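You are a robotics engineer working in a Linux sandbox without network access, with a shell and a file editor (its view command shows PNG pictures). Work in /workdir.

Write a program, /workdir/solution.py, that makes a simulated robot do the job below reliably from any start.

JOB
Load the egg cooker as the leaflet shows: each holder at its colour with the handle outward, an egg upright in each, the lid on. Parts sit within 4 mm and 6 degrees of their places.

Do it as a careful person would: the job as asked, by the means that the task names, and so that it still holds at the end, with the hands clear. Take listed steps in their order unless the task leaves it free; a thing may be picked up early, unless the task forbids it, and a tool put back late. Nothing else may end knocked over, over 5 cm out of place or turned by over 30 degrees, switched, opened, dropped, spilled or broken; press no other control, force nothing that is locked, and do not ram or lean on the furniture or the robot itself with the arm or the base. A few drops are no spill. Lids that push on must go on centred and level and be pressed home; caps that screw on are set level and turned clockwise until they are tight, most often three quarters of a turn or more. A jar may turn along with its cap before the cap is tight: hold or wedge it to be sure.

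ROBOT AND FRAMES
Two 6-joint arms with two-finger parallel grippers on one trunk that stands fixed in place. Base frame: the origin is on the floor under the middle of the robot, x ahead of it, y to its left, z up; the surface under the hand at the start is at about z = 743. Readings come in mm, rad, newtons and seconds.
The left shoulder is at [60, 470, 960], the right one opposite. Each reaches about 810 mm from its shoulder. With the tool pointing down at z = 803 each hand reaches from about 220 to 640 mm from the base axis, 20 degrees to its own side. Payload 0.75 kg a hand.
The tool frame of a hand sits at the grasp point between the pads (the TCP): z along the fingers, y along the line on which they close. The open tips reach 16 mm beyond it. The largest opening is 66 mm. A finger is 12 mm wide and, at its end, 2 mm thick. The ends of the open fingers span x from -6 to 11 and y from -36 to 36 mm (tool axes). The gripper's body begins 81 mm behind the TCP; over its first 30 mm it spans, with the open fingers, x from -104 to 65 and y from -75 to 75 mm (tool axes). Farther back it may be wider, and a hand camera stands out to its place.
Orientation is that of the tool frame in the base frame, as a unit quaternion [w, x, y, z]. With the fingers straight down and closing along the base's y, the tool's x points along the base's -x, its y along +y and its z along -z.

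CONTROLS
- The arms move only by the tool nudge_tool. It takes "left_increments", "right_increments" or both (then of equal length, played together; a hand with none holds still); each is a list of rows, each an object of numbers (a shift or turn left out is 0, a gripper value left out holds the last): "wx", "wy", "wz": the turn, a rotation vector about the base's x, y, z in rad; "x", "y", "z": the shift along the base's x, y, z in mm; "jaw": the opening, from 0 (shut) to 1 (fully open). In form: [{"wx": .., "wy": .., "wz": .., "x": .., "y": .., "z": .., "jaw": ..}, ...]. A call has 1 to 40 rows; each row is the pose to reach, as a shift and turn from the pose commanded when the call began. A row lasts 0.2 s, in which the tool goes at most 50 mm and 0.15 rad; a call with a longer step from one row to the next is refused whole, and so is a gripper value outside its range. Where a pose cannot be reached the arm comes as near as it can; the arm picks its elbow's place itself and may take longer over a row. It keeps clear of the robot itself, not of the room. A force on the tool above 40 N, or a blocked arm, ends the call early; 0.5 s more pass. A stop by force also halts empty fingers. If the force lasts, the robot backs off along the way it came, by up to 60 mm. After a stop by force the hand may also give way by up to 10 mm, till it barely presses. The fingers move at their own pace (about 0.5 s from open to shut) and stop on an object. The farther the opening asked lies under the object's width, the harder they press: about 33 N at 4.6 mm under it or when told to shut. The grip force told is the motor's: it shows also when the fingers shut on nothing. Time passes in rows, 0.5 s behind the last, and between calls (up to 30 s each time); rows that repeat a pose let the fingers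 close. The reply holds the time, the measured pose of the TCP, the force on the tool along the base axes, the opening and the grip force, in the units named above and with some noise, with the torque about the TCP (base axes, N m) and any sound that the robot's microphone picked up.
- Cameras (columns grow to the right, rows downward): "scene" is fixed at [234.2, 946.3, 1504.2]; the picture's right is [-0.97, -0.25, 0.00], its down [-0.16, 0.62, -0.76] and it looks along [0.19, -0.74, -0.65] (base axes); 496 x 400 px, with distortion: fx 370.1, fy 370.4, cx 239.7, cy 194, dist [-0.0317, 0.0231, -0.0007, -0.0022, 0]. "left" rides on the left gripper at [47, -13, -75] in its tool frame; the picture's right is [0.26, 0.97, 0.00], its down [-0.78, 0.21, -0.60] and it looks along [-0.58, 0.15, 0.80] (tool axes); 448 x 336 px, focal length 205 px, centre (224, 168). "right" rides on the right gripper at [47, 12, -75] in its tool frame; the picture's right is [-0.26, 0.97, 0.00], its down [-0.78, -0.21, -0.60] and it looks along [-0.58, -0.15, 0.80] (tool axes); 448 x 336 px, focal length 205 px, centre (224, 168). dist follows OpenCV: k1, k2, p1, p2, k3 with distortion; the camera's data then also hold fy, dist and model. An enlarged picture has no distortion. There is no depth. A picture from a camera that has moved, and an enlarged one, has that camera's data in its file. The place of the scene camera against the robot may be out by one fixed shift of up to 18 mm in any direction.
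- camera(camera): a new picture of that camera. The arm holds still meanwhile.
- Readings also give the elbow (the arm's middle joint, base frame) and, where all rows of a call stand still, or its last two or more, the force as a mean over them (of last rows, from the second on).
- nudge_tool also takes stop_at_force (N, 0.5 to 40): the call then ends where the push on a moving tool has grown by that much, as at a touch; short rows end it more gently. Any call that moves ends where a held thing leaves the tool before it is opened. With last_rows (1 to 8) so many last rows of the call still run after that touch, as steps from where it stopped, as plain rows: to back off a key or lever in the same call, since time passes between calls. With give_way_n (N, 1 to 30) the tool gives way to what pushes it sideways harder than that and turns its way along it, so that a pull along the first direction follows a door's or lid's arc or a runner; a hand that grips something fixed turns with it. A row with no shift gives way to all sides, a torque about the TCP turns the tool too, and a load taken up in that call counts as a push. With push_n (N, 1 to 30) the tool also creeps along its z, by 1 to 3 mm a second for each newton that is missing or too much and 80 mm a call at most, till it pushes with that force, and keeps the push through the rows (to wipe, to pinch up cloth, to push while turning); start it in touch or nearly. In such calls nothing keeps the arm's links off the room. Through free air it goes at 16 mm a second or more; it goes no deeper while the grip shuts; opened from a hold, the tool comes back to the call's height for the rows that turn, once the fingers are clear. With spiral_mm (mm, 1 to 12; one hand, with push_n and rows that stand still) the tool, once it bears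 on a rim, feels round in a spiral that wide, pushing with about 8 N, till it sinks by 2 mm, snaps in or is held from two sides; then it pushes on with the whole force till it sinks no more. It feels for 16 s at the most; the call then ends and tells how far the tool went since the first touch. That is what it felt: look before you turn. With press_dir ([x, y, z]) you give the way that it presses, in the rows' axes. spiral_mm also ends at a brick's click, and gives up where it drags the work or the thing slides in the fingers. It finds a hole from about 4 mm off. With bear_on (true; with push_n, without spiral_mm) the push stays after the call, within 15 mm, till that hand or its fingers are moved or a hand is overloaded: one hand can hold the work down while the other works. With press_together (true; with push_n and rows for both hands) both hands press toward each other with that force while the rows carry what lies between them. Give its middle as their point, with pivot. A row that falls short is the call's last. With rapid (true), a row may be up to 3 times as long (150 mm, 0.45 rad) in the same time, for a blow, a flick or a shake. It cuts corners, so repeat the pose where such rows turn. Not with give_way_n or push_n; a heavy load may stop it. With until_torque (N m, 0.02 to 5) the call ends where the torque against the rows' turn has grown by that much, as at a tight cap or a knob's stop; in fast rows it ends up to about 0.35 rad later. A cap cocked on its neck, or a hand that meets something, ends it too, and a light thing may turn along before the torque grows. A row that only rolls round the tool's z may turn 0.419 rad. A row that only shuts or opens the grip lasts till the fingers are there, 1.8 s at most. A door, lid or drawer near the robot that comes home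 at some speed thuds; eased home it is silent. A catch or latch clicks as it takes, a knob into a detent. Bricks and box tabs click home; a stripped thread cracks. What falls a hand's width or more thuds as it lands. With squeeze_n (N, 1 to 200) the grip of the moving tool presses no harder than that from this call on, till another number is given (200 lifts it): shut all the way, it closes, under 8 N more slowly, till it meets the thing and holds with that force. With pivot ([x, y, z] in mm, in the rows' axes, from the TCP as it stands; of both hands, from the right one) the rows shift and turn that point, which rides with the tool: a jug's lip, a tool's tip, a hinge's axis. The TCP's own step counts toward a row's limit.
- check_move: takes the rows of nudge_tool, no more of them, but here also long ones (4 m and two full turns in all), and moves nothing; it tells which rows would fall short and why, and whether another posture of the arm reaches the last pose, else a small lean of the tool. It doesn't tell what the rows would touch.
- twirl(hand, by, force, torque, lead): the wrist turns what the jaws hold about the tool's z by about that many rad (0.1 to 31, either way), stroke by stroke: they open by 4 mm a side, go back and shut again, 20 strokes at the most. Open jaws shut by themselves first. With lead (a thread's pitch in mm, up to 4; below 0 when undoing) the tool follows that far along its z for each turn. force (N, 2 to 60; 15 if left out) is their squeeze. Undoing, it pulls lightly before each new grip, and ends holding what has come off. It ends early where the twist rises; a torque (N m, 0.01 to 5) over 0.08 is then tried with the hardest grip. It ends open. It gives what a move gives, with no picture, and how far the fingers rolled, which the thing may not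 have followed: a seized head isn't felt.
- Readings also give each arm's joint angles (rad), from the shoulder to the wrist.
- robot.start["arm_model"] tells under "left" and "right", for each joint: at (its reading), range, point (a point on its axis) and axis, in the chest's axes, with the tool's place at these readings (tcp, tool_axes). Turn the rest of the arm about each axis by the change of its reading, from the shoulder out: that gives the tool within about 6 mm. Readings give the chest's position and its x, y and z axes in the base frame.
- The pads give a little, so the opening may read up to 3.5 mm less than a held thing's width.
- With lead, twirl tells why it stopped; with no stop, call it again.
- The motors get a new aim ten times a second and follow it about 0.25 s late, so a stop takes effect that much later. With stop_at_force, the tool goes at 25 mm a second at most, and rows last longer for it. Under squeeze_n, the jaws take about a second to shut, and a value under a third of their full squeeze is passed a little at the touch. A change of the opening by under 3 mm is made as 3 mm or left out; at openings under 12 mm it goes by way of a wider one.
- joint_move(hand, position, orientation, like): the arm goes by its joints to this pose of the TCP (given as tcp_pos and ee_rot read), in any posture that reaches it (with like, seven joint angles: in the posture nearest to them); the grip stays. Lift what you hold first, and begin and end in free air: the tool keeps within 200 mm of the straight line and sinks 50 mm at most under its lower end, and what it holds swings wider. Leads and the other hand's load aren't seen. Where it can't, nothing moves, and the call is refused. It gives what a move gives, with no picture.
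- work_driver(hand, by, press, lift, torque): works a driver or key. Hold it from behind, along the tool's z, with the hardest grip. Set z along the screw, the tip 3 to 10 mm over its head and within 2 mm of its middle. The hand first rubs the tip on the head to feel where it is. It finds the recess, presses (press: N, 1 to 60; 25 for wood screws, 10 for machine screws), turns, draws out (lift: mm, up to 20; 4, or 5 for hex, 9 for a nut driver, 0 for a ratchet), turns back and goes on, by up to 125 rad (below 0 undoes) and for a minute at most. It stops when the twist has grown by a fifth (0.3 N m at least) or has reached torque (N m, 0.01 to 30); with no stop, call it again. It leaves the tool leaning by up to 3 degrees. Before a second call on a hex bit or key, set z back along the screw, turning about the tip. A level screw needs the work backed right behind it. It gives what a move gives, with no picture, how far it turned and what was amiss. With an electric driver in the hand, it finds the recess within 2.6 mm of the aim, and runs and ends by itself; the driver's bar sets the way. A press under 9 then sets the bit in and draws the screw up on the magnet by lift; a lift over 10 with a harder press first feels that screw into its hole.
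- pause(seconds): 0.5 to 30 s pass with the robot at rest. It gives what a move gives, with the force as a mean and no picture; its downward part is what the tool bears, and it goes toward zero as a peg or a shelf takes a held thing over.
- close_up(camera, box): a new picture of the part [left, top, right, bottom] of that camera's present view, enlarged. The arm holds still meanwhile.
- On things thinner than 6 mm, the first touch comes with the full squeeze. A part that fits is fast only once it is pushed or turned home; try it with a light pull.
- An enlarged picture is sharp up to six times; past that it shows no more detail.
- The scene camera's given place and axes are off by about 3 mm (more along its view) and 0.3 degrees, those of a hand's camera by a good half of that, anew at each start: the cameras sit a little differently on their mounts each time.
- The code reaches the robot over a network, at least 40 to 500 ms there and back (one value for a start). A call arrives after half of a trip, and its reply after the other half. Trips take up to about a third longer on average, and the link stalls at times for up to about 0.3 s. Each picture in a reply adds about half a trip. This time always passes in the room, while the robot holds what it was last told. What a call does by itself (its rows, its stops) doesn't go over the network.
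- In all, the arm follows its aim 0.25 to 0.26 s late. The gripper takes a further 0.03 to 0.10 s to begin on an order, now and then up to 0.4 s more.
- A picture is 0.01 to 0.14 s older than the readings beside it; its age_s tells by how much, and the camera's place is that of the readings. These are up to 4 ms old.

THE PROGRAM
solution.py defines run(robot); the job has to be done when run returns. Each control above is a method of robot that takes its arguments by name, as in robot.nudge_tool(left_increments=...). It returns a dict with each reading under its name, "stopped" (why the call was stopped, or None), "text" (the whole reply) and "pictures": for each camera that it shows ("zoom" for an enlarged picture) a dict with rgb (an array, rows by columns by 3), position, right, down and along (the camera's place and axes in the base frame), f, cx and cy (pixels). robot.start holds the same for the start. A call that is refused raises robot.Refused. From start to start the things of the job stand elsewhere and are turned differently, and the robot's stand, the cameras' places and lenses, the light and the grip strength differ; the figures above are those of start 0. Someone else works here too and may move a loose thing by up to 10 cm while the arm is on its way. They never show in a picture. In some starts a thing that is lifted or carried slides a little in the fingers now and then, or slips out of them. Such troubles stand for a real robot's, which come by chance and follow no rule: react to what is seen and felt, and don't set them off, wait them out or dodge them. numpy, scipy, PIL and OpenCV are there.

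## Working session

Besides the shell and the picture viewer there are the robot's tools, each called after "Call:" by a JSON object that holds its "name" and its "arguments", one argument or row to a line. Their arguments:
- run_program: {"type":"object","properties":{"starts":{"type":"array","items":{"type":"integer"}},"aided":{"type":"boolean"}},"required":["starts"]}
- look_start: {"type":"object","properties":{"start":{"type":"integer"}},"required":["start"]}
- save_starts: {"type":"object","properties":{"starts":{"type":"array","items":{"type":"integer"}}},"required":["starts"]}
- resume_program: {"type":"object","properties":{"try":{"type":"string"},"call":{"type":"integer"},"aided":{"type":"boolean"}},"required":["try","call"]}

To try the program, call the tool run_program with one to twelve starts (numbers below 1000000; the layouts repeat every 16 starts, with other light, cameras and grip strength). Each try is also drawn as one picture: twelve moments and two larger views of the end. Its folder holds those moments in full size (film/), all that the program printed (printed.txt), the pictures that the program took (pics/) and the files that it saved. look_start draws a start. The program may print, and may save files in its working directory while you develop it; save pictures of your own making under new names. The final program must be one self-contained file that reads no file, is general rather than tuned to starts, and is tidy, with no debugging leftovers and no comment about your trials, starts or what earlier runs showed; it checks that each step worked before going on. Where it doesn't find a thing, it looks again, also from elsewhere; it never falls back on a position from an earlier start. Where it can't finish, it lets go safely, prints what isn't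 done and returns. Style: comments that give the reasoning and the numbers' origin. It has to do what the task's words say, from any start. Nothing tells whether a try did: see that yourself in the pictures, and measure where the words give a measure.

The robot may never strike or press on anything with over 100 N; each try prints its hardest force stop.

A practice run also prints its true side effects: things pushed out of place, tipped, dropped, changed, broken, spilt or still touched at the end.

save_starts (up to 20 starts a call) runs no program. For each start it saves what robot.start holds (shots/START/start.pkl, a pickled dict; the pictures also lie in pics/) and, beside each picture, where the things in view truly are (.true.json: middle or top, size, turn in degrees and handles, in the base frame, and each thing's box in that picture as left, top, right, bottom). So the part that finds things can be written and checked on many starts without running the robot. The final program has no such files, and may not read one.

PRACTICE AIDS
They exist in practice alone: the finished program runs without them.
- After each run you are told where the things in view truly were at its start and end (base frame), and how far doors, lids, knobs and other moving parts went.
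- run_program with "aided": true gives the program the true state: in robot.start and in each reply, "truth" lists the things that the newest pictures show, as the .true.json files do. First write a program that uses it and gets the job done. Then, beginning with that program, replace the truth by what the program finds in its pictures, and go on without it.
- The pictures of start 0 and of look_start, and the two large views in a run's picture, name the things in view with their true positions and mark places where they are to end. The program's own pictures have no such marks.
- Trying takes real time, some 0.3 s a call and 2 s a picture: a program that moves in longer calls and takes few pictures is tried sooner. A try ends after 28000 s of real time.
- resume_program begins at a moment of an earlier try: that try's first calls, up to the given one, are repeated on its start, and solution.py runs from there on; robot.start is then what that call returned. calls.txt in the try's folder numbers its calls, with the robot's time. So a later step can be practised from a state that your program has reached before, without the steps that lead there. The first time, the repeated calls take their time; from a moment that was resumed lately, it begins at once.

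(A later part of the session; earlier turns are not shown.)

View /workdir/runs/058_start930009/film.png

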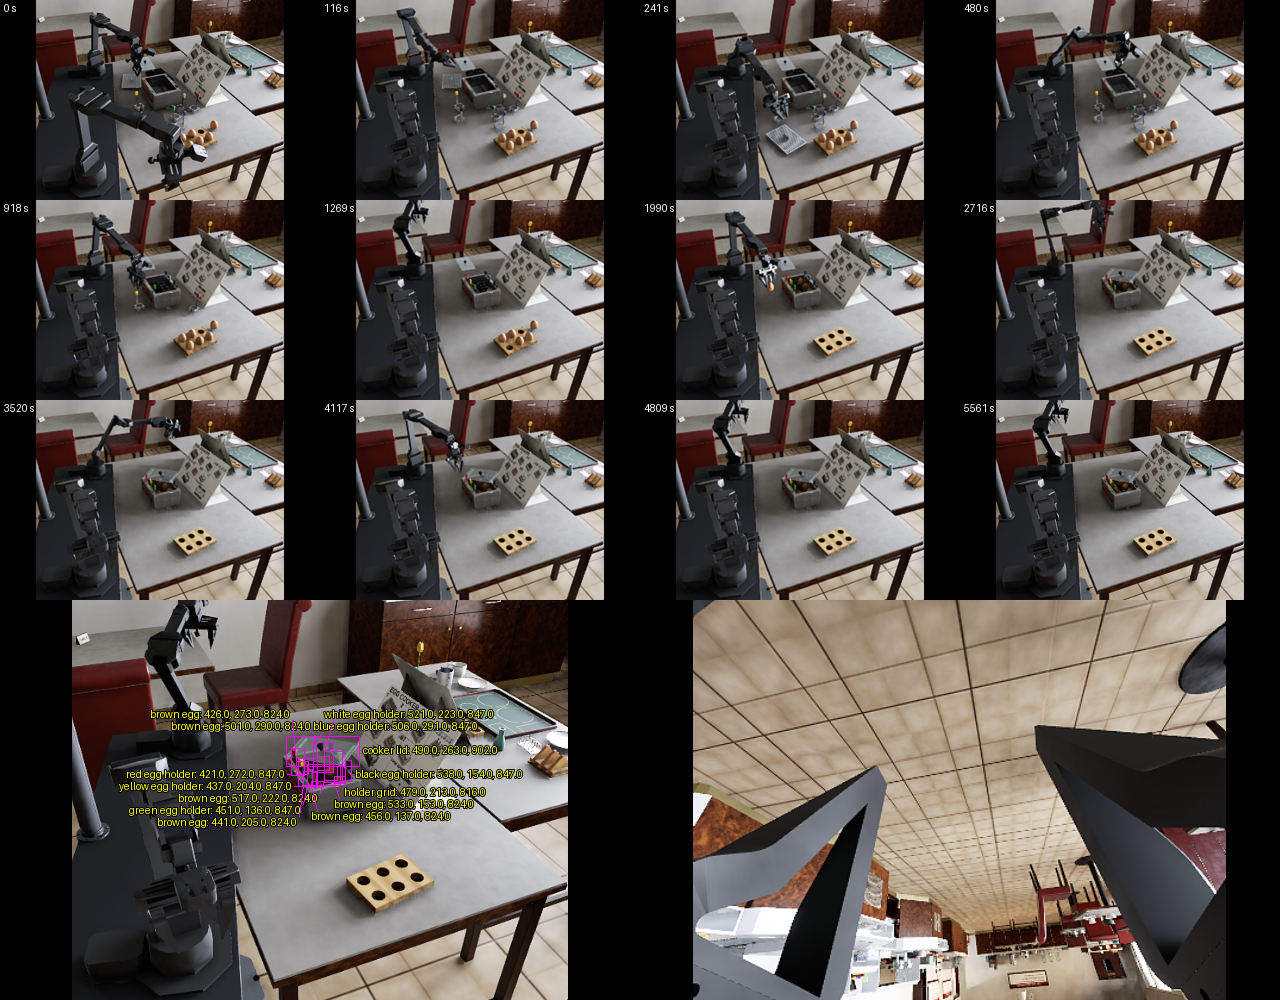

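View /workdir/runs/058_start930000/film.png

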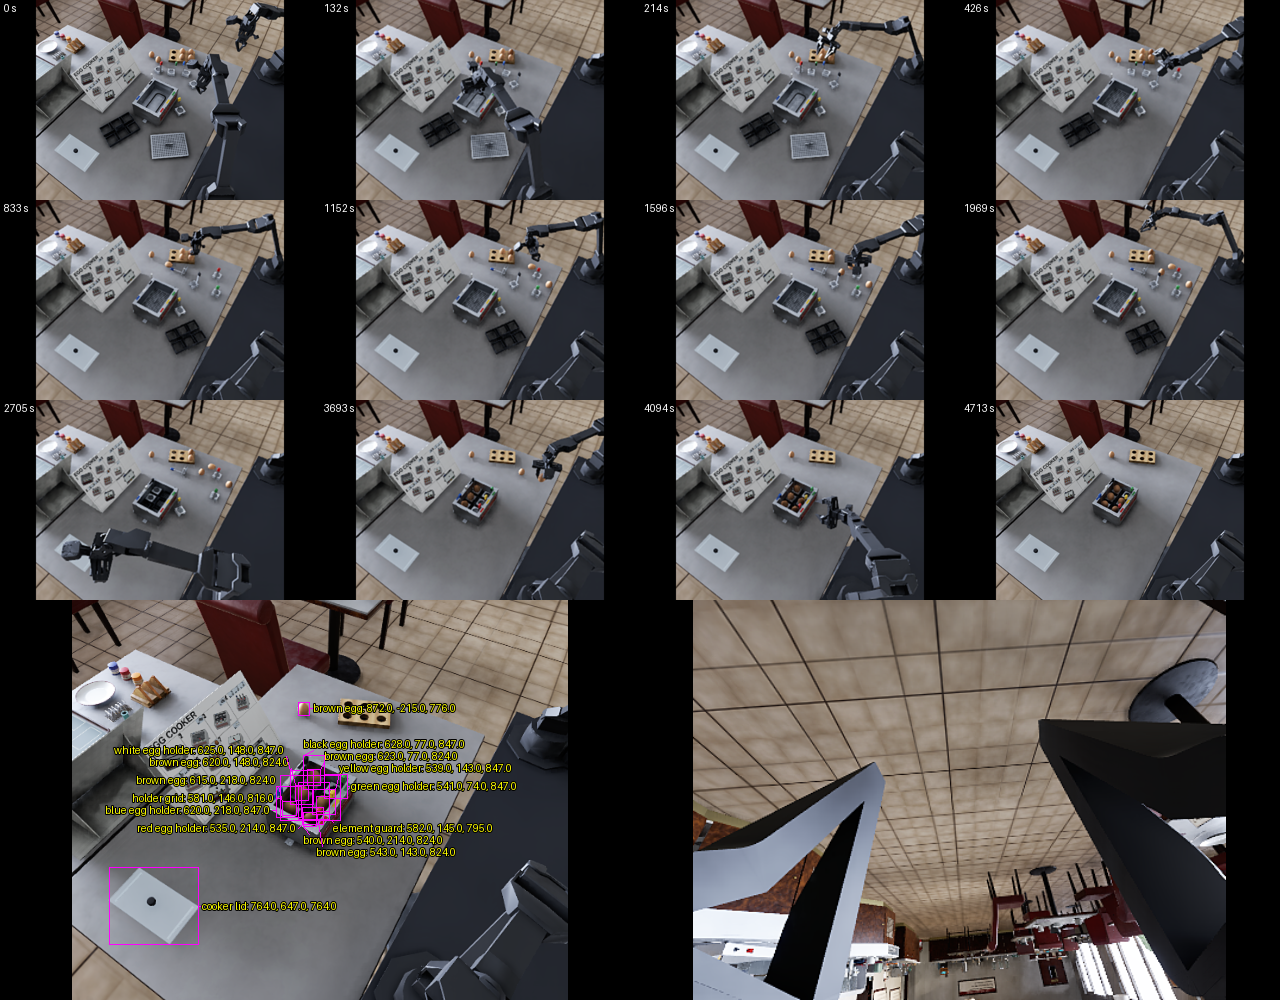

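```bash
cd /workdir && cmp solution.py dev/final_058.py && cat parts/6_plan.py
```

```text
# ------------------------------------------------------------------------------------ planning

def pinch(tips, width, azimuths, cost=0.0, beyond=0.0, leans=range(-78, 79, 6), rolls=(0,)):
    """Grasps round one place of the finger tips' middle: records of tool pose, width and cost.

    The fingers close along one of the `azimuths` and reach `beyond` that place.  The tool leans
    about the closing line by one of the `leans`, and across it by one of the `rolls` (degrees).
    """
    azimuth, lean, roll = lattice(azimuths, leans, rolls).T * DEG
    grasps = np.zeros(len(lean), [("pose", float, (4, 4)), ("width", float), ("cost", float)])
    grasps["pose"] = (shift(*tips) @ about("z", azimuth) @ about("x", roll)
                      @ about("y", np.pi + lean) @ shift(z=beyond) @ shift(*-TIP))
    grasps["width"] = width
    grasps["cost"] = cost + np.minimum((np.c_[lean / 40, roll / 18] / DEG) ** 2, 4).sum(1)
    return grasps


def egg_pinch(short, roll):
    """Grasps of an egg whose finger tips end so many mm short of its waist, if they hold.

    At the upper tip the shell slopes by 2.1 degrees a mm and by nearly half the roll.  The pads'
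    friction bears a slope of about 25 degrees, and an egg that slides in them comes nearer to that.
    """
    slope = 2.1 * (short - 3) + 0.45 * abs(roll)
    width = 43 + (roll / 20) ** 2 - (short - 3) ** 2 / 20
    return pinch((0, 0, EGG_WAIST + short / 2), width, [0] if slope < 21.5 else [],
                 1.5 + (slope / 6) ** 2, -short / 2, range(-48, 61, 6), [roll])


def by_the_tips(shape, pinches):
    """Those of the grasps in which nothing but the finger tips touches the thing."""
    grasps = np.concatenate(pinches)
    skin = moved(grasps["pose"], hand_skin(grasps["width"] + 10))
    return grasps[shape.distance(skin.reshape(-1, 3)).reshape(len(grasps), -1).min(1) > 1.5]


def hooks(shape, opening):
    """Poses, from a standing shape, of the part that serves as a rake for it.

    A holder is laid over: a corner of its base dips 8 mm into the opening, and all else stays
    clear.  An egg would roll away, so a corner cell of the grid comes down round it instead.
    """
    if shape is EGG:
        azimuth, side = lattice(np.arange(0, 360, 15) * DEG, SIDES).T
        return about("z", azimuth) @ shift(COLUMNS[0], side * ROW, EGG.high[2] - RAKE_DEPTH[GRID])
    past, *angles = lattice((-12, 9), np.arange(0, 360, 12), (85, 72), np.arange(45, 360, 90)).T
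    azimuth, tilt, roll = np.array(angles) * DEG
    poses = (shift(*opening) @ about("z", azimuth) @ shift(0, past, -8) @ about("x", tilt)
             @ shift(y=np.hypot(25, 25)) @ about("z", roll))
    skin = np.vstack([box_skin(corners, 2) for corners in shape.boxes])
    skin = skin[(norm((skin - opening)[:, :2], axis=1) > RING_HOLE) & (skin[:, 2] > opening[2] - 3)]
    return [pose for pose in poses if HOLDER.distance(moved(inv(pose), skin)).min() > 2.5]


OPENINGS = {HOLDER: lattice([0], [0], [RING]), GRID: lattice(COLUMNS, (-ROW, ROW), [GRID_WALL]),
            EGG: np.zeros((1, 3))}
GRASPS = {shape: by_the_tips(shape, pinches) for shape, pinches in {
    GUARD: [pinch((0, 0, 20), 4, [0]), pinch((0, 0, 22), 44, [90], 3)],
    GRID: [pinch((0, 0, 36), 4, [0]), pinch((0, 0, 40), 44, [90], 3, 4)]
    + [pinch((11 * side, 0, 41), 4, [0], 2) for side in SIDES],
    # A handle's broad faces give the safer hold: its narrow ones are mostly rounding.
    HOLDER: [pinch(KNOB - (0, 0, 2), 12, [0, 180], 0, 4),
             pinch(KNOB - (0, 0, 2), 18, [90, 270], 1.5, 4)],
    LID: [pinch((0, 0, 24), 22, range(0, 180, 15), 0, 4)],
    EGG: [pinch((0, 0, EGG_WAIST), 43, [0], 0, 5),
          pinch((0, 0, EGG_WAIST + 1), 43, [0], 1, 2, range(-48, 49, 6), range(-12, 13, 6))],
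}.items()}
# Spare grasps for tight spots: a grid by a pair of its walls; a holder by its plates, or its handle
# higher up or askew; an egg aslant and above its waist, or from its side if it lies.
SPARE_GRASPS = {shape: by_the_tips(shape, pinches) for shape, pinches in {
    GRID: [pinch((35 * side, 37, 14), 16, [90, 270], 6) for side in SIDES]
    + [pinch((68, 0, 14), 24, [0, 180], 6)],
    # Within 20 degrees of a handle's diagonal friction keeps it askew; near a face it turns square.
    HOLDER: [pinch((0, 0, RING - 1), 50, range(0, 360, 90), 5, 3, range(-180, 180, 10)),
             pinch(KNOB + (0, 0, 4), 12, [0, 180], 1.5, 4),
             pinch(KNOB + (0, 0, 4), 18, [90, 270], 3, 4), pinch(KNOB, 12, [-6, 6, 174, 186], 9, 4)]
    + [pinch(KNOB, 20, np.add((90, 270), skew), 4, 6, side * np.arange(48, 79, 6))
       for skew in (-32, -23, -14, 14, 23, 32) for side in SIDES]
    + [pinch((17 * i, 17 * j, RING / 2), RING, [0], 2, 0, range(-180, 180, 12), (-90, 90))
       for i in SIDES for j in SIDES],
    EGG: [egg_pinch(short, roll) for short in (3, 6, 8.5, 10, 11.5) for roll in range(-36, 37, 3)]
    + [pinch((0, 0, EGG_WAIST + 1), 43, [0], cost, beyond, side * np.arange(66, 115, 8),
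             range(-24, 25, 12)) for side in SIDES for cost, beyond in ((0, 1), (2, -4))],
}.items()}
RAKE_GRASPS = {HOLDER: GRASPS[HOLDER], GRID: np.concatenate([GRASPS[GRID], SPARE_GRASPS[GRID]])}
RAKE_DEPTH = {HOLDER: 8, GRID: 27}  # the grid comes down to near an egg's waist, but over the board
WIDE_GAP, NARROW_GAP = 24.0, 6.0    # fingers wider than a thing: with room enough, and at least
REGRASP = 2.5   # what setting a thing down and taking it anew costs in itself
NO_ROOM = 11.0  # what it costs if the hand just touches something


class Place:
    """Where a thing stands or is to stand, relative to the frame that carries it.

    The last `depth` mm of the way there are a close fit, whose mouth may be set off a little.
    Above them the thing keeps `aside`.  Once let go, it sinks by a further `drop`.
    """

    def __init__(self, shape, parent, local, depth=0.0, aside=(0, 0, 0)):
        self.shape, self.parent, self.local, self.depth = shape, parent, local, depth
        self.in_cooker = is_of_cooker(parent)
        self.gap = NARROW_GAP * (1 if self.in_cooker else 2)
        self.mouth, self.aside, self.drop = np.zeros(3), parent.pose[:3, :3] @ aside, 0.0
        under = PEDESTAL.high[0] + 15 - moved(self.pose, shape.corners)[:, 0].min()
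        self.aside[0] += max(under, 0)

    @property
    def pose(self):
        return self.parent.pose @ self.local

    @property
    def rest(self):
        return self.pose @ shift(z=-self.drop)

    def turns(self):
        """The turns about z with which the thing stands there just as well."""
        step = self.shape.period or (5 if self.in_cooker else 15) * DEG
        return about("z", np.arange(0, 359 * DEG, step))

    def error(self, thing):
        """How far the thing's middle is from its place there, in mm, and its turn in degrees."""
        middle = shift(z=self.shape.high[2] / 2)
        pose = inv(self.pose @ middle) @ thing.pose @ middle
        yaw = wrapped(yaw_of(pose), self.shape.period) if self.shape.period else 0
        return untwist(pose @ about("z", yaw - yaw_of(pose))) / doubt(1, 1, 1, 1)


class Planner:
    """Chooses grasps and ways that the arms can reach and that keep clear of all known things."""

    def __init__(self, world, arms):
        self.world, self.arms = world, arms
        self.failures = []      # tool poses at which taking or leaving a thing went wrong

    def others(self, thing):
        return [other for other in self.world.things if thing not in (other, other.parent)]

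    def cruise(self):
        """The height at which things pass over all but the leaflet, even if not yet found.

        The margin is twice the centimetre by which a soft arm may hang below its command.
        """
        carried = next((arm.held for arm in self.arms if arm.held), None)
        tops = [thing.surroundings(0)[:, 2].max() for thing in self.others(carried)
                if thing.shape is not LEAFLET]
        unknown = HOLDER if self.world.all(LEAFLET) else LEAFLET
        return 22 + max(tops + [self.world.height + unknown.high[2]])

    def way_up(self, arm, tools, place):
        """The tool poses along which a held thing leaves its place: [..., step, pose]."""
        first = place.depth + 10
        last = max(self.cruise() - place.pose[2, 3], first + 12)
        rises = np.r_[0, first, np.linspace(first + 8, last, 5)]
        aside = np.outer(rises > first, place.aside)
        poses = shift(aside[:, 0], aside[:, 1], rises) @ tools[..., None, :, :]
        poses[..., 2:, :, :] = arm.drawn_in(poses[..., 2:, :, :], REACH + (4 if arm.held else 0))
        return poses

    def way_back(self, arm, tools):
        """The tool poses along which the empty hand leaves a grasp: back, then up."""
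        back = tools[..., None, :, :] @ shift(z=-np.array([0.0, 20, 45]))
        last = back[..., 2:, :, :]
        rise = np.maximum(self.cruise() + 20 - last[..., 2, 3], 20) * (0.4, 1)
        return np.concatenate([back, arm.drawn_in(shift(z=rise) @ last)], -3)

    def access(self, arm, thing, place, holds, widths):
        """The cost of taking or leaving the thing at the place: [turn, hold].

        A plan uses up the joints' reserve only as a last resort.  Once the thing is in the hand,
        that reserve is free, and so are 2 mm of the models' room.
        """
        overdraft, least = (0, -3) if arm.held else (15, -1)
        tools = place.pose @ place.turns()[:, None] @ holds
        costs, others = np.full(tools.shape[:2], np.inf), self.others(thing)
        turn, hold = np.nonzero(arm.allows(arm.inverse(tools), 0.2))
        if not len(turn):
            return costs
        back, up = self.way_back(arm, tools[turn, hold]), self.way_up(arm, tools[turn, hold], place)
        joints = arm.inverse(np.concatenate([back, up], 1))
        gaps = np.repeat([place.gap, 0], [back.shape[1], up.shape[1]])
        room = np.where(arm.allows(joints, 0.2).all(1), 25.0, -np.inf)
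        for step, gap in enumerate(gaps):
            alive = np.flatnonzero(room > least)
            for some in (alive[k:k + 400] for k in range(0, len(alive), 400)):  # to save memory
                room[some] = np.minimum(
                    room[some], arm.room(joints[some, step], widths[hold[some]] + gap, others))
        # Where the arm has to draw in as it lifts, the thing needs room beside its straight way.
        poses = up[:, 2:] @ inv(holds)[hold, None]
        sway = norm(poses[..., :2, 3] - place.pose[:2, 3] - place.aside[:2], axis=-1)
        check = (sway > 1) & (room > least)[:, None]
        if check.any():
            check[check] = clearance(moved(poses[check], thing.shape.skin), others) < 6 + least
            room[check.any(1)] = -np.inf
        # The hand follows its path to within about 3 mm, so coming closer than 8 mm has a cost.  So
        # has a nearly straight elbow, with which the hand creeps by as much while the fingers work.
        risks = (np.maximum(8 - room, 0) / 3.6) ** 3 + (0.42 / (joints[:, 0, 2] - BEND + 1e-3)) ** 3
        risks += overdraft * ~arm.allows(joints).all(1)
        for failure in self.failures:   # a second try should differ by some 20 mm or 15 degrees
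            apart = untwist(inv(failure) @ tools[turn, hold]) / doubt(20, 20, 15, 15)
            risks += 3 * (norm(apart, axis=1) < 1)
        costs[turn, hold] = np.where(room > least, risks, np.inf)
        return costs

    def options(self, thing, place, grasps):
        """The cost of each grasp at the place, and the best turn for it: [arm, grasp] each."""
        costs = np.array([self.access(arm, thing, place, grasps["pose"], grasps["width"])
                          for arm in self.arms])
        return costs.min(1) + grasps["cost"] / 2, costs.argmin(1)

    def grasps_for(self, thing, places):
        """The usual grasps, and the best of the spare ones where the usual ones do poorly."""
        grasps, spare = GRASPS[thing.shape], SPARE_GRASPS.get(thing.shape)
        for place in places:
            if spare is not None and self.options(thing, place, grasps)[0].min() > 4:
                costs = self.options(thing, place, spare)[0].min(0)
                grasps = np.concatenate([grasps, spare[np.argsort(costs)[:30]]])
        return grasps

    def least_cost(self, thing, place):
        return self.options(thing, place, self.grasps_for(thing, [place]))[0].min()

    def widest_gap(self, arm, thing, tool, width):
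        """How much wider than the thing the fingers have room to open at a grasp."""
        gaps, others = np.linspace(NARROW_GAP, WIDE_GAP, 7), self.others(thing)
        joints = arm.inverse(self.way_back(arm, tool)[:3])
        roomy = [arm.room(joints, width + gap, others).min() > 3 for gap in gaps]
        return max(gaps[np.logical_and.accumulate(roomy)], default=NARROW_GAP)

    def blindness(self, arm, shape, grasps):
        """A cost for each grasp in which the hand's camera sees too little to aim the thing."""
        if shape is EGG:    # it sits right before the camera in every grasp
            return np.zeros(len(grasps))
        camera = arm.camera
        view = View(np.zeros((*camera.size[::-1], 3)), camera.focal, camera.centre, camera)
        arm.hide(view, grasps["width"][0])
        seen = [len(view.visible(shape, pose, [])) for pose in inv(grasps["pose"] @ camera.local)]
        return (np.maximum(90 - np.array(seen), 0) / 22) ** 2

    def free_spots(self, thing, near=None):
        """A few roomy spots on the table at which the thing can be set down and taken anew.

        Within 540 mm of a shoulder the hand can point straight down, and 60 mm leave it room.
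        Spots `near` one arm keep free the small area in which the arms pass things to each other.
        """
        others, radius = self.others(thing), norm(thing.shape.high - thing.shape.low) / 2
        spots = lattice(np.arange(200, 620, 15), np.arange(-900, 901, 15), [self.world.height])
        spots = spots[np.abs(spots[:, 1] - self.world.centre) < 520]    # clear of the table's ends
        room = clearance(spots[:, None] + lattice([0], [0], (3, 20, 60, 100)), others, 200) - radius
        reaches = np.array([norm(spots[:, :2] - arm.shoulder[:2], axis=1) for arm in self.arms])
        room[reaches.min(0) < 260] = 0      # the hand would be in its own shoulder's way
        if near:
            reaches = reaches[[self.arms.index(near)]] + 200
        chosen = []
        for reach in [reaches.max(0)] * 3 + [reaches.min(0)] * 2:   # for both arms, then for either
            cost = (np.maximum(reach - 540, 0) + 2 * np.maximum(60 - room, 0)
                    + 0.05 * norm(spots - thing.pose[:3, 3], axis=1))
            cost[room < 15] = np.inf
            for spot in chosen:
                cost[norm(spots - spot, axis=1) < 55] = np.inf
            if np.isfinite(cost.min()):
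                chosen.append(spots[cost.argmin()])
        return chosen

    def stops(self, thing, near=None):
        """Places on the table for the thing: upright, and lying too if it lies now."""
        rests, turns = thing.shape.rests, Place(thing.shape, thing.parent, thing.local).turns()
        lying = max(rests, key=lambda rest: ((rest @ turns)[:, 2, :3] @ thing.pose[2, :3]).max())
        for spot in self.free_spots(thing, near):
            for yaw in np.arange(0, 360, 30) * DEG:
                if yaw < (thing.shape.period or 1e-3):
                    yield Place(thing.shape, self.world.table, flat(*spot[:2], 0, yaw))
                if lying is not rests[0]:
                    yield Place(thing.shape, self.world.table, flat(*spot[:2], 0, yaw) @ lying)

    def first_leg(self, thing, start, goals):
        """How to take the thing next: the arm, the grasp, and a place on the way at which to set it
        down, or None if that grasp serves at all the goals."""
        grasps = self.grasps_for(thing, (start, goals[0]))
        taking, turns = self.options(thing, start, grasps)
        blind = [self.blindness(arm, thing.shape, grasps) for arm in self.arms]
        leaving = np.max([self.options(thing, goal, grasps)[0] for goal in goals], 0)
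        places, leaving = [None], leaving[None] + blind
        costs = taking + leaving
        for stop in self.stops(thing):
            if not costs.min() > taking.min() + leaving[0].min() + REGRASP + 1:
                break
            places.append(stop)
            leaving = np.vstack([leaving, self.options(thing, stop, grasps)[0][None]])
            onward = np.r_[0, np.full(len(places) - 1, np.inf)][:, None, None]
            for _ in range(3):  # the cost from each stop on, by way of up to three in all
                legs = leaving[1:] + (leaving + onward).min(0)
                onward[1:] = REGRASP + legs.min((1, 2), keepdims=True)
            costs = taking + leaving + onward
        if not np.isfinite(costs.min()):
            debug_say("no way", taking.min(1), leaving[0].min(1))  # DEBUG
            raise Trouble(f"no hand can bring the {thing} to its place")
        target, arm, index = np.unravel_index(costs.argmin(), costs.shape)
        grasp = grasps[index].copy()
        debug_plan(self, thing, taking, leaving, costs, places, target, arm, grasp)  # DEBUG
        grasp["pose"] = start.turns()[turns[arm, index]] @ grasp["pose"]
        return self.arms[arm], grasp, places[target]

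    def overreach(self, point):
        """By how much a point is beyond the 700 mm in which any grasp reaches it."""
        return min(norm(point - arm.shoulder) for arm in self.arms) - 700

    def needs_raking(self, thing):
        """Whether no hand can take the thing.  If one barely can, every second try is by rake."""
        limit = NO_ROOM if thing.tries and thing.tries % 2 == 0 else np.inf
        return (thing.shape in OPENINGS and thing.parent is self.world.table
                and self.least_cost(thing, Place(thing.shape, thing.parent, thing.local)) >= limit)

    def drags(self, thing, rake, hook, costs):
        """Straight ways on which a hooked rake draws the thing nearer: the rake's places along
        each, and its cost by [arm, grasp], given the `costs` of hooking."""
        shape, others = thing.shape, [other for other in self.others(thing) if other is not rake]
        handle = shape.skin[shape.skin[:, 2] == shape.high[2]].mean(0, keepdims=True)
        both, kind = np.vstack([shape.skin, moved(hook, rake.shape.skin)]), rake.shape
        if clearance(moved(thing.pose @ hook, kind.skin), others) < 4:
            return
        for heading in about("z", np.arange(0, 360, 15) * DEG)[:, :3, 0]:
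            steps, worst = shift(*np.outer(heading, np.arange(0, 211, 30))), costs
            places = [Place(kind, thing, step @ hook, RAKE_DEPTH[kind]) for step in steps]
            left = [max(self.overreach(point), 0) for point in moved(thing.pose @ steps, handle)]
            for k in range(1, len(steps)):
                if (left[k] >= left[k - 1] or worst.min() == np.inf
                        or clearance(moved(thing.pose @ steps[k], both), others) < 7):
                    break
                worst = np.maximum(worst, self.options(rake, places[k], RAKE_GRASPS[kind])[0])
                if shape is not EGG or left[k] < 50:    # an egg topples, so one pull has to do
                    yield places[:k + 1], worst + left[k] / 5 + k / 2

    def raking(self, thing):
        """How to get at a thing that no hand can take: a rake, and the places along which it goes.

        Where there is no such way, a neighbour that is to be put aside, and no places.
        """
        kind = GRID if thing.shape is EGG else HOLDER
        grasps, least, plan = RAKE_GRASPS[kind], np.inf, None
        blind = np.array([self.blindness(arm, kind, grasps) for arm in self.arms])
        opening = min(OPENINGS[thing.shape], key=lambda at: self.overreach(moved(thing.pose, at)))
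        on_bare_table = tilt_of(thing.pose) < 5 * DEG and thing.local[2, 3] < EGG_IN_BOARD / 2
        usable = hooks(thing.shape, opening) if on_bare_table else []
        for rake in self.world.all(kind):
            if rake is thing or rake.in_cooker:
                continue
            taking = blind      # the one grid has to serve, however it may have to be fetched
            if kind is HOLDER:
                taking = blind + self.options(rake, Place(kind, rake.parent, rake.local), grasps)[0]
            for hook in usable:
                hooking = self.options(rake, Place(kind, thing, hook, RAKE_DEPTH[kind]), grasps)[0]
                if (hooking + taking).min() < least - 3:
                    for places, costs in self.drags(thing, rake, hook, hooking):
                        if (costs + taking).min() < least:
                            least, plan = (costs + taking).min(), (rake, places)
            debug_say("raking", rake, least)  # DEBUG
        return plan or (self.in_the_way(thing), [])

    def in_the_way(self, thing):
        """The first small neighbour on the arm's way to the thing, within a rake's length."""
        shoulder = min((arm.shoulder for arm in self.arms), key=lambda at: norm(at - thing.middle))
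        before = thing.middle + 60 * unit(shoulder - thing.middle)
        apart = {other: norm(other.middle - before) for other in self.others(thing)
                 if other.shape in (HOLDER, thing.shape) and other.parent is self.world.table}
        for other in sorted(apart, key=apart.get):
            # Only for an egg's sake is a holder raked, so that no two things wait for each other.
            may_rake = thing.shape is EGG and other.shape is HOLDER
            if apart[other] < 2 * GRID.high[0] and (may_rake or not self.needs_raking(other)):
                return other
        raise Trouble(f"no hand can get at the {thing}")

    def route(self, arm, goal):
        """Joint angles to pass on the way to `goal`, so that the hand and its load stay clear.

        Higher and more folded ways are tried until one has 18 mm of room, since a fast move trails
        its command and cuts corners, or as much room as its ends have.
        """
        others, ends = self.others(arm.held), np.array([arm.joints, goal])
        routes = [[arm.joints, goal]]
        for rise, reach in lattice((30, 70, 130), (REACH, 520, 440)):
            raised = arm.inverse(arm.drawn_in(shift(z=rise) @ arm.forward(ends)[0], reach))
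            routes.append([arm.joints, *np.clip(raised, LOWEST + RESERVE, HIGHEST - RESERVE), goal])
        rooms = []
        for route in routes:
            joints = np.vstack([np.linspace(a, b, 3 + int(np.abs(b - a) @ (30, 30, 25, 12, 12, 6)))
                                for a, b in zip(route, route[1:])])
            room = arm.room(joints, FULL_OPENING, others)
            if arm.held:
                skin = moved(arm.forward(joints)[0] @ arm.held.local, arm.held.shape.skin)
                room = np.minimum.reduce([room, clearance(skin, others),
                                          skin[..., 2].min(1) - self.world.height])
            rooms.append(room.min())
            if rooms[-1] > min(18, room[0] - 2, room[-1] - 2):
                return route[1:]
        if max(rooms) < 4:
            raise Trouble(f"the {arm.side} arm has no clear way")
        return routes[int(np.argmax(rooms))][1:]

    def viewpoints(self, arm, point):
        """Safe joint angles at which the hand's camera sees the point above its fingers."""
        azimuth, lean, roll, distance = lattice(
            np.arange(0, 360, 30) * DEG, np.array([12, 28, 44, 58]) * DEG,
            np.arange(0, 360, 45) * DEG, (240, 330, 440)).T
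        eyes = shift(*point) @ about("z", azimuth) @ about("y", np.pi - lean) @ shift(z=-distance)
        tools = eyes @ about("z", roll) @ about("x", -20 * DEG) @ inv(arm.camera.local)
        joints = arm.inverse(tools)
        x, y, z = tools[:, :3, 3].T     # the hand stays over the table and away from its shoulder
        good = (arm.allows(joints) & (z > self.cruise() + 40) & (tools[:, 2, 2] < -0.5) & (x > 200)
                & (np.abs(y) < 680) & (norm(tools[:, :2, 3] - arm.shoulder[:2], axis=1) > 220))
        if good.any():
            good[good] = arm.room(joints[good], FULL_OPENING, self.world.things) >= 25
        for thing in self.world.all(COOKER) + self.world.all(LEAFLET):
            back = inv(thing.pose)
            good &= ~thing.shape.hides(moved(back, eyes[:, :3, 3]), moved(back, point)[0], 0)
        costs = distance / 100 + 3 * lean + np.abs(joints[:, 5]) / 2
        return joints[good][np.argsort(costs[good], kind="stable")]

    def park(self, but=None):
        for arm in self.arms:
            if arm is not but and norm(arm.joints - arm.parked) > 0.3:
                arm.follow(self.route(arm, arm.parked), 36)

    def travel(self, arm, joints, opening=None):
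        self.park(but=arm)
        arm.follow(self.route(arm, joints), 25 if arm.held else 36, opening)
```

```bash
cd /workdir && cat parts/3_vision.py && cat dev/mkresume.py dev/t_long.py && ls dev | tr '\n' ' '
```

```text
# -------------------------------------------------------------------------------------- vision

def camera_pose(picture):
    pose = shift(*picture["position"])
    axes = np.c_[picture["right"], picture["down"], picture["along"]]
    pose[:3, :3] = Rotation.from_matrix(axes).as_matrix()
    return pose


def sample(image, pixels, method=cv2.INTER_LINEAR, border=cv2.BORDER_CONSTANT):
    """The image's values at a table of pixel positions."""
    if not np.size(pixels):
        return np.zeros(np.shape(pixels)[:2] + image.shape[2:])
    return cv2.remap(image, np.asarray(pixels, np.float32), None, method, borderMode=border)


class View:
    """An undistorted picture.  Poses given to it are those of a shape in the camera's frame.

    `blockers` are pairs of a shape and its pose that may hide the shape looked for.
    """

    def __init__(self, rgb, focal, centre, camera):
        self.image = cv2.GaussianBlur(np.asarray(rgb, np.float32), (0, 0), 0.7)
        self.focal, self.camera = focal, camera
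        self.centre = np.float32(centre) - 0.5   # OpenCV counts from a pixel's middle
        self.free = np.zeros(rgb.shape[:2], np.uint8)
        self.free[3:-3, 3:-3] = 1
        self.fields = {}

    def pixels(self, points):
        return points[..., :2] * (self.focal / np.maximum(points[..., 2:], 1)) + self.centre

    def cover(self, points, margin):
        """Leave out of all fits what the convex hull of these points covers."""
        hull = cv2.convexHull(np.clip(self.pixels(points), -2e4, 2e4).astype(np.int32))
        cv2.fillConvexPoly(self.free, hull, 0)
        cv2.polylines(self.free, [hull], True, 0, 2 * int(margin) + 1)

    def is_free(self, points):
        return sample(self.free, self.pixels(points)[None], cv2.INTER_NEAREST)[0] > 0

    def visible(self, shape, pose, blockers, in_picture=True):
        edges = shape.seen_from(inv(pose)[:3, 3])
        if in_picture:
            edges = edges[self.is_free(moved(pose, edges[:, :3]))]
        return edges[~self.blocked(moved(pose, edges[:, :3]), blockers)]

    @staticmethod
    def blocked(points, blockers):
        hidden = np.zeros(len(points), bool)
        for shape, pose in blockers:
            passing = norm(np.cross(unit(points), moved(pose, shape.corners).mean(0)), axis=1)
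            if (passing < norm(shape.high - shape.low) / 2).any():
                back = inv(pose)
                hidden |= shape.hides(moved(back, points), back[:3, 3], 0.5)
        return hidden

    def normals(self, pose, edges):
        """Each sample's pixel, its normal in the picture and the sign of its brighter side."""
        places = self.pixels(moved(pose, edges[:, :3]))
        along, bright = (self.pixels(moved(pose, edges[:, :3] + 0.1 * edges[:, k:k + 3])) - places
                         for k in (3, 6))
        normals = unit(along)[:, ::-1] * (-1, 1)
        return places, normals, np.sign((bright * normals).sum(1))

    def field(self, blur):
        """Edge directions as (cos, sin) of the doubled angle, spread over `blur` pixels.

        Returns the field and the factor by which it is smaller than the picture.
        """
        level = max(0, round(2 * np.log2(blur)))
        if not self.fields:
            smooth = cv2.GaussianBlur(self.image, (0, 0), 0.8)
            dx, dy = (cv2.Sobel(smooth, -1, *order, scale=1 / 8) for order in ((1, 0), (0, 1)))
            doubled = np.dstack([(dx * dx - dy * dy).sum(2), 2 * (dx * dy).sum(2)])
            # Edges count alike whatever their contrast, once it is well over the grain.
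            self.fields["sharp"] = doubled * (self.free / (norm(doubled, axis=2) + 12))[..., None]
        if level not in self.fields:
            blur = 2 ** (level / 2)
            scale = min(1, 1.5 / blur)
            small = cv2.resize(self.fields["sharp"], None, fx=scale, fy=scale,
                               interpolation=cv2.INTER_AREA)
            gain = 1 + blur / 2     # makes up for how much the blur weakens a thin line
            self.fields[level] = gain * cv2.GaussianBlur(small, (0, 0), blur * scale), scale
        return self.fields[level]

    def agreement(self, pose, edges, points, blur):
        """How well the picture's edges agree with each set of `points`: `edges` moved a little."""
        field, scale = self.field(blur)
        normal_x, normal_y = self.normals(pose, edges)[1].T
        wanted = np.c_[normal_x ** 2 - normal_y ** 2, 2 * normal_x * normal_y].astype(np.float32)
        lens = np.diag([self.focal * scale, self.focal * scale, 1, 0])[:3]
        lens[:2, 2] = (self.centre + 0.5) * scale - 0.5
        found = sample(field, cv2.perspectiveTransform(points, lens))
        return found.reshape(len(points), -1) @ wanted.ravel() / len(edges)

    def seek(self, shape, pose, spread, blockers):
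        """Promising poses among many drawn round `pose` with the covariance `spread`.

        The wider that leaves the search, the more are given; none if the pose is certain.
        """
        edges = self.visible(shape, pose, blockers, in_picture=False)
        edges = edges[::1 + len(edges) // 150]
        if len(edges) < 10:
            return
        steps = np.random.default_rng(0).normal(size=(3000, 6)) @ np.linalg.cholesky(spread).T
        steps[0] = 0
        pixels = self.pixels(moved(pose @ twist(steps[:100]), edges[:, :3]))
        scatter = np.median(norm(pixels - pixels[0], axis=2))
        unlikely = 0.004 * (steps @ inv(spread) * steps).sum(1)

        def ranked(middle, scale):
            poses = middle @ twist(scale * steps)
            blur = max(1, scale * scatter / 6)
            scores = self.agreement(middle, edges, moved(poses, edges[:, :3]), blur)
            return poses[np.argsort(scale ** 2 * unlikely - scores)]

        if scatter > 1.5:   # pixels; the fit finds its way from nearer than that by itself
            for best in ranked(pose, 1.3)[:int(np.clip(scatter / 4, 1, 8))]:
                for scale in (0.5, 0.2, 0.08):  # ever closer round the best one so far
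                    if scale * scatter > 2:
                        best = ranked(best, scale)[0]
                yield best

    def nearest_edges(self, pose, edges, reach):
        """Search along each sample's normal: the edge's pixel, the normal, and if there is one."""
        places, normals, signs = self.normals(pose, edges)
        offsets = np.arange(-reach - 3, reach + 3.01, 0.5)
        track = places[:, None] + offsets[:, None] * normals[:, None]
        sideways = (normals[:, ::-1] * (-1, 1))[:, None]
        left, middle, right = (sample(self.image, track + k * sideways, cv2.INTER_CUBIC,
                                      cv2.BORDER_REPLICATE) for k in (-1.5, 0, 1.5))
        profile = (left + middle + right) / 3
        slope = profile[:, 2:] - profile[:, :-2]
        strength = np.where(signs[:, None] == 0, np.sqrt((slope ** 2).mean(2)),
                            slope.mean(2) * signs[:, None])
        before, here, after = strength[:, 4:-6], strength[:, 5:-5], strength[:, 6:-4]
        askew = np.sqrt(((right - left)[:, 6:-6] ** 2).mean(2)) / 3
        # The share of the slope that is left 2.5 pixels away tells shading from an outline.
        soft = ((slope[:, :-10] + slope[:, 10:]) * slope[:, 5:-5]).mean(2) / (2 * here ** 2 + 1e-6)
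        sharp = np.abs(here) * np.clip(1 - soft / 0.6, 0, 1) ** 2
        # A peak of over 2 grey levels a pixel that runs within about 30 degrees of the edge.
        peak = (here > before) & (here >= after) & (here > 2) & (askew < 0.6 * here) & (sharp > 0)
        merit = peak * sharp ** 0.5 * np.exp(-(offsets[6:-6] / reach) ** 2)
        best = np.arange(len(edges)), merit.argmax(1)
        bend = np.minimum(before[best] - 2 * here[best] + after[best], -1e-6)
        offset = offsets[6:-6][best[1]] + np.clip(0.25 * (before[best] - after[best]) / bend, -1, 1)
        return places + offset[:, None] * normals, normals, peak[best]

    def fit(self, shape, start, expected, spread, blockers):
        """Move the shape from `start` onto the picture's edges, given where it is expected.

        Returns the pose, the information matrix that the edges add, the share of the visible
        samples that lie on an edge, and their number.
        """
        pose, prior = start, inv(spread)
        per_mm = self.focal / max(moved(start, shape.corners)[:, 2].mean(), 60)
        tolerance = max(1.1, 0.6 * per_mm)   # the models are good to about 0.6 mm
        for reach in np.ceil(np.array([6, 3.5, 2, 2]) * tolerance):     # narrower as it settles
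            edges = self.visible(shape, pose, blockers)
            if len(edges) < 10:
                return pose, np.zeros((6, 6)), 0.0, 0
            targets, normals, found = self.nearest_edges(pose, edges, reach)
            for width in reach * np.array([0.5, 0.4, 0.3, 0.25]):
                points = moved(pose, edges[:, :3])
                misses = ((targets - self.pixels(points)) * normals).sum(1)
                depth = points[:, 2:]
                pull = np.c_[normals, -(normals * points[:, :2] / depth).sum(1)]
                pull = (pull * self.focal / depth) @ pose[:3, :3]   # pixels per mm of the shape
                slopes = np.c_[pull, np.cross(edges[:, :3], pull)]
                # Robust weights; neighbouring samples err alike, so each counts for a third.
                weights = found / (1 + (misses / width) ** 2) ** 2 / (3 * (tolerance / 2) ** 2)
                information = slopes.T @ (slopes * weights[:, None])
                gradient = slopes.T @ (weights * misses) - prior @ untwist(inv(expected) @ pose)
                pose = pose @ twist(np.linalg.solve(information + prior, gradient))
        hits = int((found & (np.abs(misses) < tolerance)).sum())
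        return pose, information, hits / len(edges), hits

    def shows(self, points, world):
        """Which of these points of the base frame can be seen."""
        points = moved(inv(self.camera.pose), points)
        return self.is_free(points) & ~self.blocked(points, world.blockers(self))

    def colours(self, points):
        return sample(self.image, self.pixels(points)[None])[0]

    def colour(self, points, blockers=()):
        """The median colour at those of the points that can be seen, or None."""
        seen = self.is_free(points) & ~self.blocked(points, blockers)
        return np.median(self.colours(points[seen]), 0) if seen.mean() > 0.3 else None


def is_shell(colours):
    """Whether each colour is an egg's brown, under any cast: not metal, paint or a dark hole."""
    red, green, blue = colours.T
    return (red > 45) & (green > 0.45 * red) & (blue > 0.2 * red) & (blue < 0.83 * red)


def colour_name(colour, metal, grey):
    """Name a handle's or a mark's colour.  Bare metal beside it tells the light's cast and
    strength; `grey` is the brightness against that metal that parts black from white."""
    if colour is None or metal is None:
        return None
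    relative = (colour + 5) / (metal + 5)   # the offset keeps grain from tinting black
    hue, saturation, value = cv2.cvtColor(np.float32([[relative]]), cv2.COLOR_RGB2HSV)[0, 0]
    if saturation < 0.24:
        return "white" if value > grey else "black"
    hues = {"red": 0, "yellow": 52, "green": 125, "blue": 215}
    return min(hues, key=lambda name: abs(wrapped(hue - hues[name], 360)))


"""mkresume.py run_folder n [body.py] -> solution.py that resumes from jobNN.pkl"""
import os,sys,re,subprocess,zlib,base64
d,n=sys.argv[1],int(sys.argv[2])
t=float(re.findall(rf'saved {n} t = ([\d.]+)',open(d+('/log.txt' if os.path.exists(d+'/log.txt') else '/printed.txt')).read())[-1])
lines=open(d+'/calls.txt').read().split('\n')
for l in lines:
    m=re.findall(r'([\d.]+) s',l)
    if m and abs(float(m[0])-t)<2.5: print(l[:110])
blob=base64.b64encode(zlib.compress(open(f'{d}/job{n:02d}.pkl','rb').read())).decode()
body=open(sys.argv[3]).read() if len(sys.argv)>3 else 'def body(job):\n    job.load()\n'
open('/tmp/res.py','w').write(f'''
import zlib,base64
{body}
def run(robot):
    job=debug_load(zlib.decompress(base64.b64decode("{blob}")),robot)
    try: body(job)
    except (Trouble,RuntimeError) as e: print("Not done:",e)
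    job.finish()
''')
subprocess.run(['python3','/workdir/build.py','/workdir/dev/t_opt.py','/tmp/res.py'])
DBG.update(settle=False, eggs=False, cap=9000)
b_diag.py base0.py base1.py brief.sh cal.pkl col1.py col2.py cookers.pkl cookers2.pkl corner.py corner2.py corner3.py corner4.py creep.py creep2.py drift.py ed.py eggfric.py eggg.py eggs.py f1.py f15.py f15b.py f2.py final_046.py final_058.py fit1.py fit2.py fit3.py fit4.py fit5.py fit6.py fit7.py g2.py gath.py gr.py gridm1.py gridm2.py gridm3.py gridm4.py gridpics.pkl hand.py l7.py layouts.py lib.py lib_old.py ly.py m1.py m2.py m3.py m4.py m5.py m6.py m7.py mkresume.py mv1.py noway.py off1.py off10.py off11.py off12.py off13.py off14.py off15.py off16.py off17.py off18.py off19.py off2.py off3.py off4.py off5.py off6.py off7.py off8.py off9.py outcomes.py play1.py rake0.py rake1.py rake2.py rake3.py reach.py reach2.py replay.py shell1.py sim.py slides.py stands.py t_long.py t_mosaic.py t_opt.py top.py topple.py u.py vis0.py why.py 
```

```bash
cd /workdir && sed -n 1,294p parts/2_shapes.py | sed -n 1,150p; grep -n -i "left the tool\|stopped" runs/058_start930009/calls.txt | cut -c1-200 | head; head -3 runs/058_start930009/calls.txt | cut -c1-200
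```

```text
# -------------------------------------------------------------------------------------- shapes
# An edge sample is nine numbers: its place, its direction and the way to its brighter side
# (zero where that depends on the light).  All sizes were measured in enlarged pictures.

def line(start, end, count, bright=(0, 0, 0)):
    start, end = np.array(start, float), np.array(end, float)
    places = start + np.outer((np.arange(count) + 0.5) / count, end - start)
    return np.c_[places, np.tile(np.r_[unit(end - start), bright], (count, 1))]


def rectangle(x, y, z, half_x, half_y, spacing, inside=0):
    """A level rectangle; `inside` is 1 if it is brighter than what surrounds it, -1 if darker."""
    count_x, count_y = (max(1, round(2 * half / spacing)) for half in (half_x, half_y))
    edges = []
    for side in SIDES:
        at_x, at_y = x + side * half_x, y + side * half_y
        edges += [line((x - half_x, at_y, z), (x + half_x, at_y, z), count_x,
                       (0, -side * inside, 0)),
                  line((at_x, y - half_y, z), (at_x, y + half_y, z), count_y,
                       (-side * inside, 0, 0))]
    return np.vstack(edges)


def circle(x, y, z, radius, count, inside=0):
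    angle = (np.arange(count) + 0.5) * 2 * np.pi / count
    out = np.c_[np.cos(angle), np.sin(angle), np.zeros(count)]
    return np.c_[(x, y, z) + radius * out, np.cross((0, 0, 1), out), -inside * out]


def box(x, y, half_x, half_y, bottom, top):
    return x - half_x, y - half_y, bottom, x + half_x, y + half_y, top


def box_skin(corners, spacing):
    """Points that cover the surface of a box."""
    low, high = np.array(corners[:3], float), np.array(corners[3:], float)
    points = lattice(*(np.linspace(a, b, int(np.ceil((b - a) / spacing)) + 1)
                       for a, b in zip(low, high)))
    return points[(np.isclose(points, low) | np.isclose(points, high)).any(1)]


def turned_body(radii, heights):
    """The farthest point in given directions of a convex body that is round about z."""
    def farthest(directions):
        level = norm(directions[:, :2], axis=1)
        best = (np.outer(level, radii) + np.outer(directions[:, 2], heights)).argmax(1)
        return np.c_[unit(directions[:, :2]) * np.take(radii, best)[:, None],
                     np.take(heights, best)]
    return farthest


def silhouette(farthest, count, eye):
    """Evenly spread edge samples on the outline of a convex body as seen from `eye`."""
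    sight = unit(farthest(np.array([[1.0, 1, 1], [-1, -1, -1]])).mean(0) - eye)
    across = unit(np.cross(sight, np.eye(3)[np.abs(sight).argmin()]))
    angle = np.arange(48) * 2 * np.pi / 48
    fan = np.outer(np.cos(angle), across) + np.outer(np.sin(angle), np.cross(sight, across))
    normals = fan
    for _ in range(2):  # in perspective the grazing rays spread, and the normals lean with them
        rays = farthest(normals) - eye
        normals = unit(fan - np.outer((rays * fan).sum(1) / (rays @ sight), sight))
    corners = farthest(normals)
    chords = np.roll(corners, -1, 0) - corners
    lengths = norm(np.cross(chords, sight), axis=1) + 1e-9
    run = np.r_[0, np.cumsum(lengths)]
    wanted = (np.arange(count) + 0.5) / count * run[-1]
    index = np.searchsorted(run, wanted) - 1
    places = corners[index] + chords[index] * ((wanted - run[index]) / lengths[index])[:, None]
    along = unit(np.cross((normals + np.roll(normals, -1, 0))[index], places - eye))
    return np.c_[places, along, np.zeros((count, 3))]


class Shape:
    """What a kind of thing looks like (edges, one curved body) and fills (boxes, balls)."""

    def __init__(self, edges=(), boxes=(), balls=(), curved=None, period=2 * np.pi, clear=False,
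                 toppled=(), leaning=(), spacing=13):
        self.edges = np.vstack(list(edges) + [np.zeros((0, 9))])
        self.boxes = np.array(boxes, float).reshape(-1, 6)
        self.balls = np.array(balls, float).reshape(-1, 4)
        self.curved = curved    # its farthest-point function and its number of samples
        self.period = period    # the turn about z after which it looks the same; 0 if round
        self.clear = clear      # whether it hides none of its own edges
        directions = unit(box_skin((-1, -1, -1, 1, 1, 1), 0.7))
        self.skin = np.vstack([box_skin(corners, spacing) for corners in self.boxes]
                              + [ball[:3] + ball[3] * directions for ball in self.balls])
        self.low, self.high = self.skin.min(0), self.skin.max(0)
        self.corners = lattice(*zip(self.low, self.high))
        self.radius = norm(self.skin[:, :2], axis=1).max()
        # Its poses on a table: upright, then those after a fall; and those against a neighbour.
        self.rests = [np.eye(4)] + [self.grounded(turn) for turn in toppled]
        self.leans = [self.grounded(turn) for turn in leaning]

    def grounded(self, turn):
        skin = moved(turn, self.skin)
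        return shift(*-skin[:, :2].mean(0), -skin[:, 2].min()) @ turn

    def seen_from(self, eye, stride=1):
        """The edge samples that the shape itself does not hide."""
        edges = self.edges[::stride]
        if not self.clear:
            edges = edges[~self.hides(edges[:, :3], eye, -0.15)]
        return np.vstack([edges, silhouette(*self.curved, eye)[::stride]]) if self.curved else edges

    def hides(self, points, eye, grown):
        """Whether the shape, grown by so much, lies between each point and the eye."""
        rays = (eye - points)[:, None] + 1e-9
        near = (self.boxes[:, :3] - grown - points[:, None]) / rays
        far = (self.boxes[:, 3:] + grown - points[:, None]) / rays
        enter, leave = np.minimum(near, far).max(2), np.maximum(near, far).min(2)
        to_ball = self.balls[:, :3] - points[:, None]
        share = np.clip((to_ball * rays).sum(2) / (rays * rays).sum(2), 0, 1)
        miss = norm(to_ball - share[..., None] * rays, axis=2)
        return (((enter < leave) & (leave > 0) & (enter < 1)).any(1)
                | (miss < self.balls[:, 3] + grown).any(1))

    def distance(self, points):
        """How far each point is from the solid; below zero inside it."""
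        nearest = np.full(len(points), np.inf, np.float32)
        columns = np.ascontiguousarray(points.T, np.float32)
        for corners in self.boxes.astype(np.float32):
            gap = np.maximum(corners[:3, None] - columns, columns - corners[3:, None])
            nearest = np.minimum(nearest, norm(np.maximum(gap, 0), axis=0)
                                 + np.minimum(gap.max(0), 0))
        for ball in self.balls.astype(np.float32):
            nearest = np.minimum(nearest, norm(columns - ball[:3, None], axis=0) - ball[3])
        return nearest


# Each shape has its origin in the middle of its underside.  The cooker's x runs along it and its
# y away from the side with the label.
RIM, FLOOR = 110.0, 30.0    # the cooker's rim and the floor of its 204 x 142 mm well
GUARD_PLATE = 12.0          # top of the guard's plate, on which the grid and the holders stand
GRID_WALL = 22.0
RING, RING_HOLE = 21.0, 19.5    # top of a holder's ring plate, and the radius of its hole
KNOB = np.array([0, 29, 101.0])   # middle of a holder's 18 x 12 x 26 mm handle
HANDLE = np.vstack([KNOB + lattice((-8, 0, 8), (-5, 5), (-12, -4, 4, 12)),     # 1 mm deep in it
                    lattice((-5, 5), [24], np.arange(24, 88, 8))])
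EGG_IN_RING, EGG_IN_BOARD = 5.5, 6.0    # height of an egg's underside there
EGG_WAIST = 24.5            # height of an egg's widest part
LID_RIB = 5.0               # the ribs under the lid sink so far into the well
COLUMNS, ROW = (70, 0, -70), 39     # the cells, in the leaflet's order of columns
MARK_ROW = 82.5             # the colour marks on the rim


def fin_edges(bottom, top):
    """The 44 x 4 mm fin by which the guard and the grid are carried."""
    return [rectangle(0, 0, top, 22, 2, 5)] + [line((x, y, bottom), (x, y, top), 3)
                                               for x in (-22, 22) for y in (-2, 2)]

1 0.8 s joint_move
2 1.5 s joint_move
3 5.7 s nudge_tool
```

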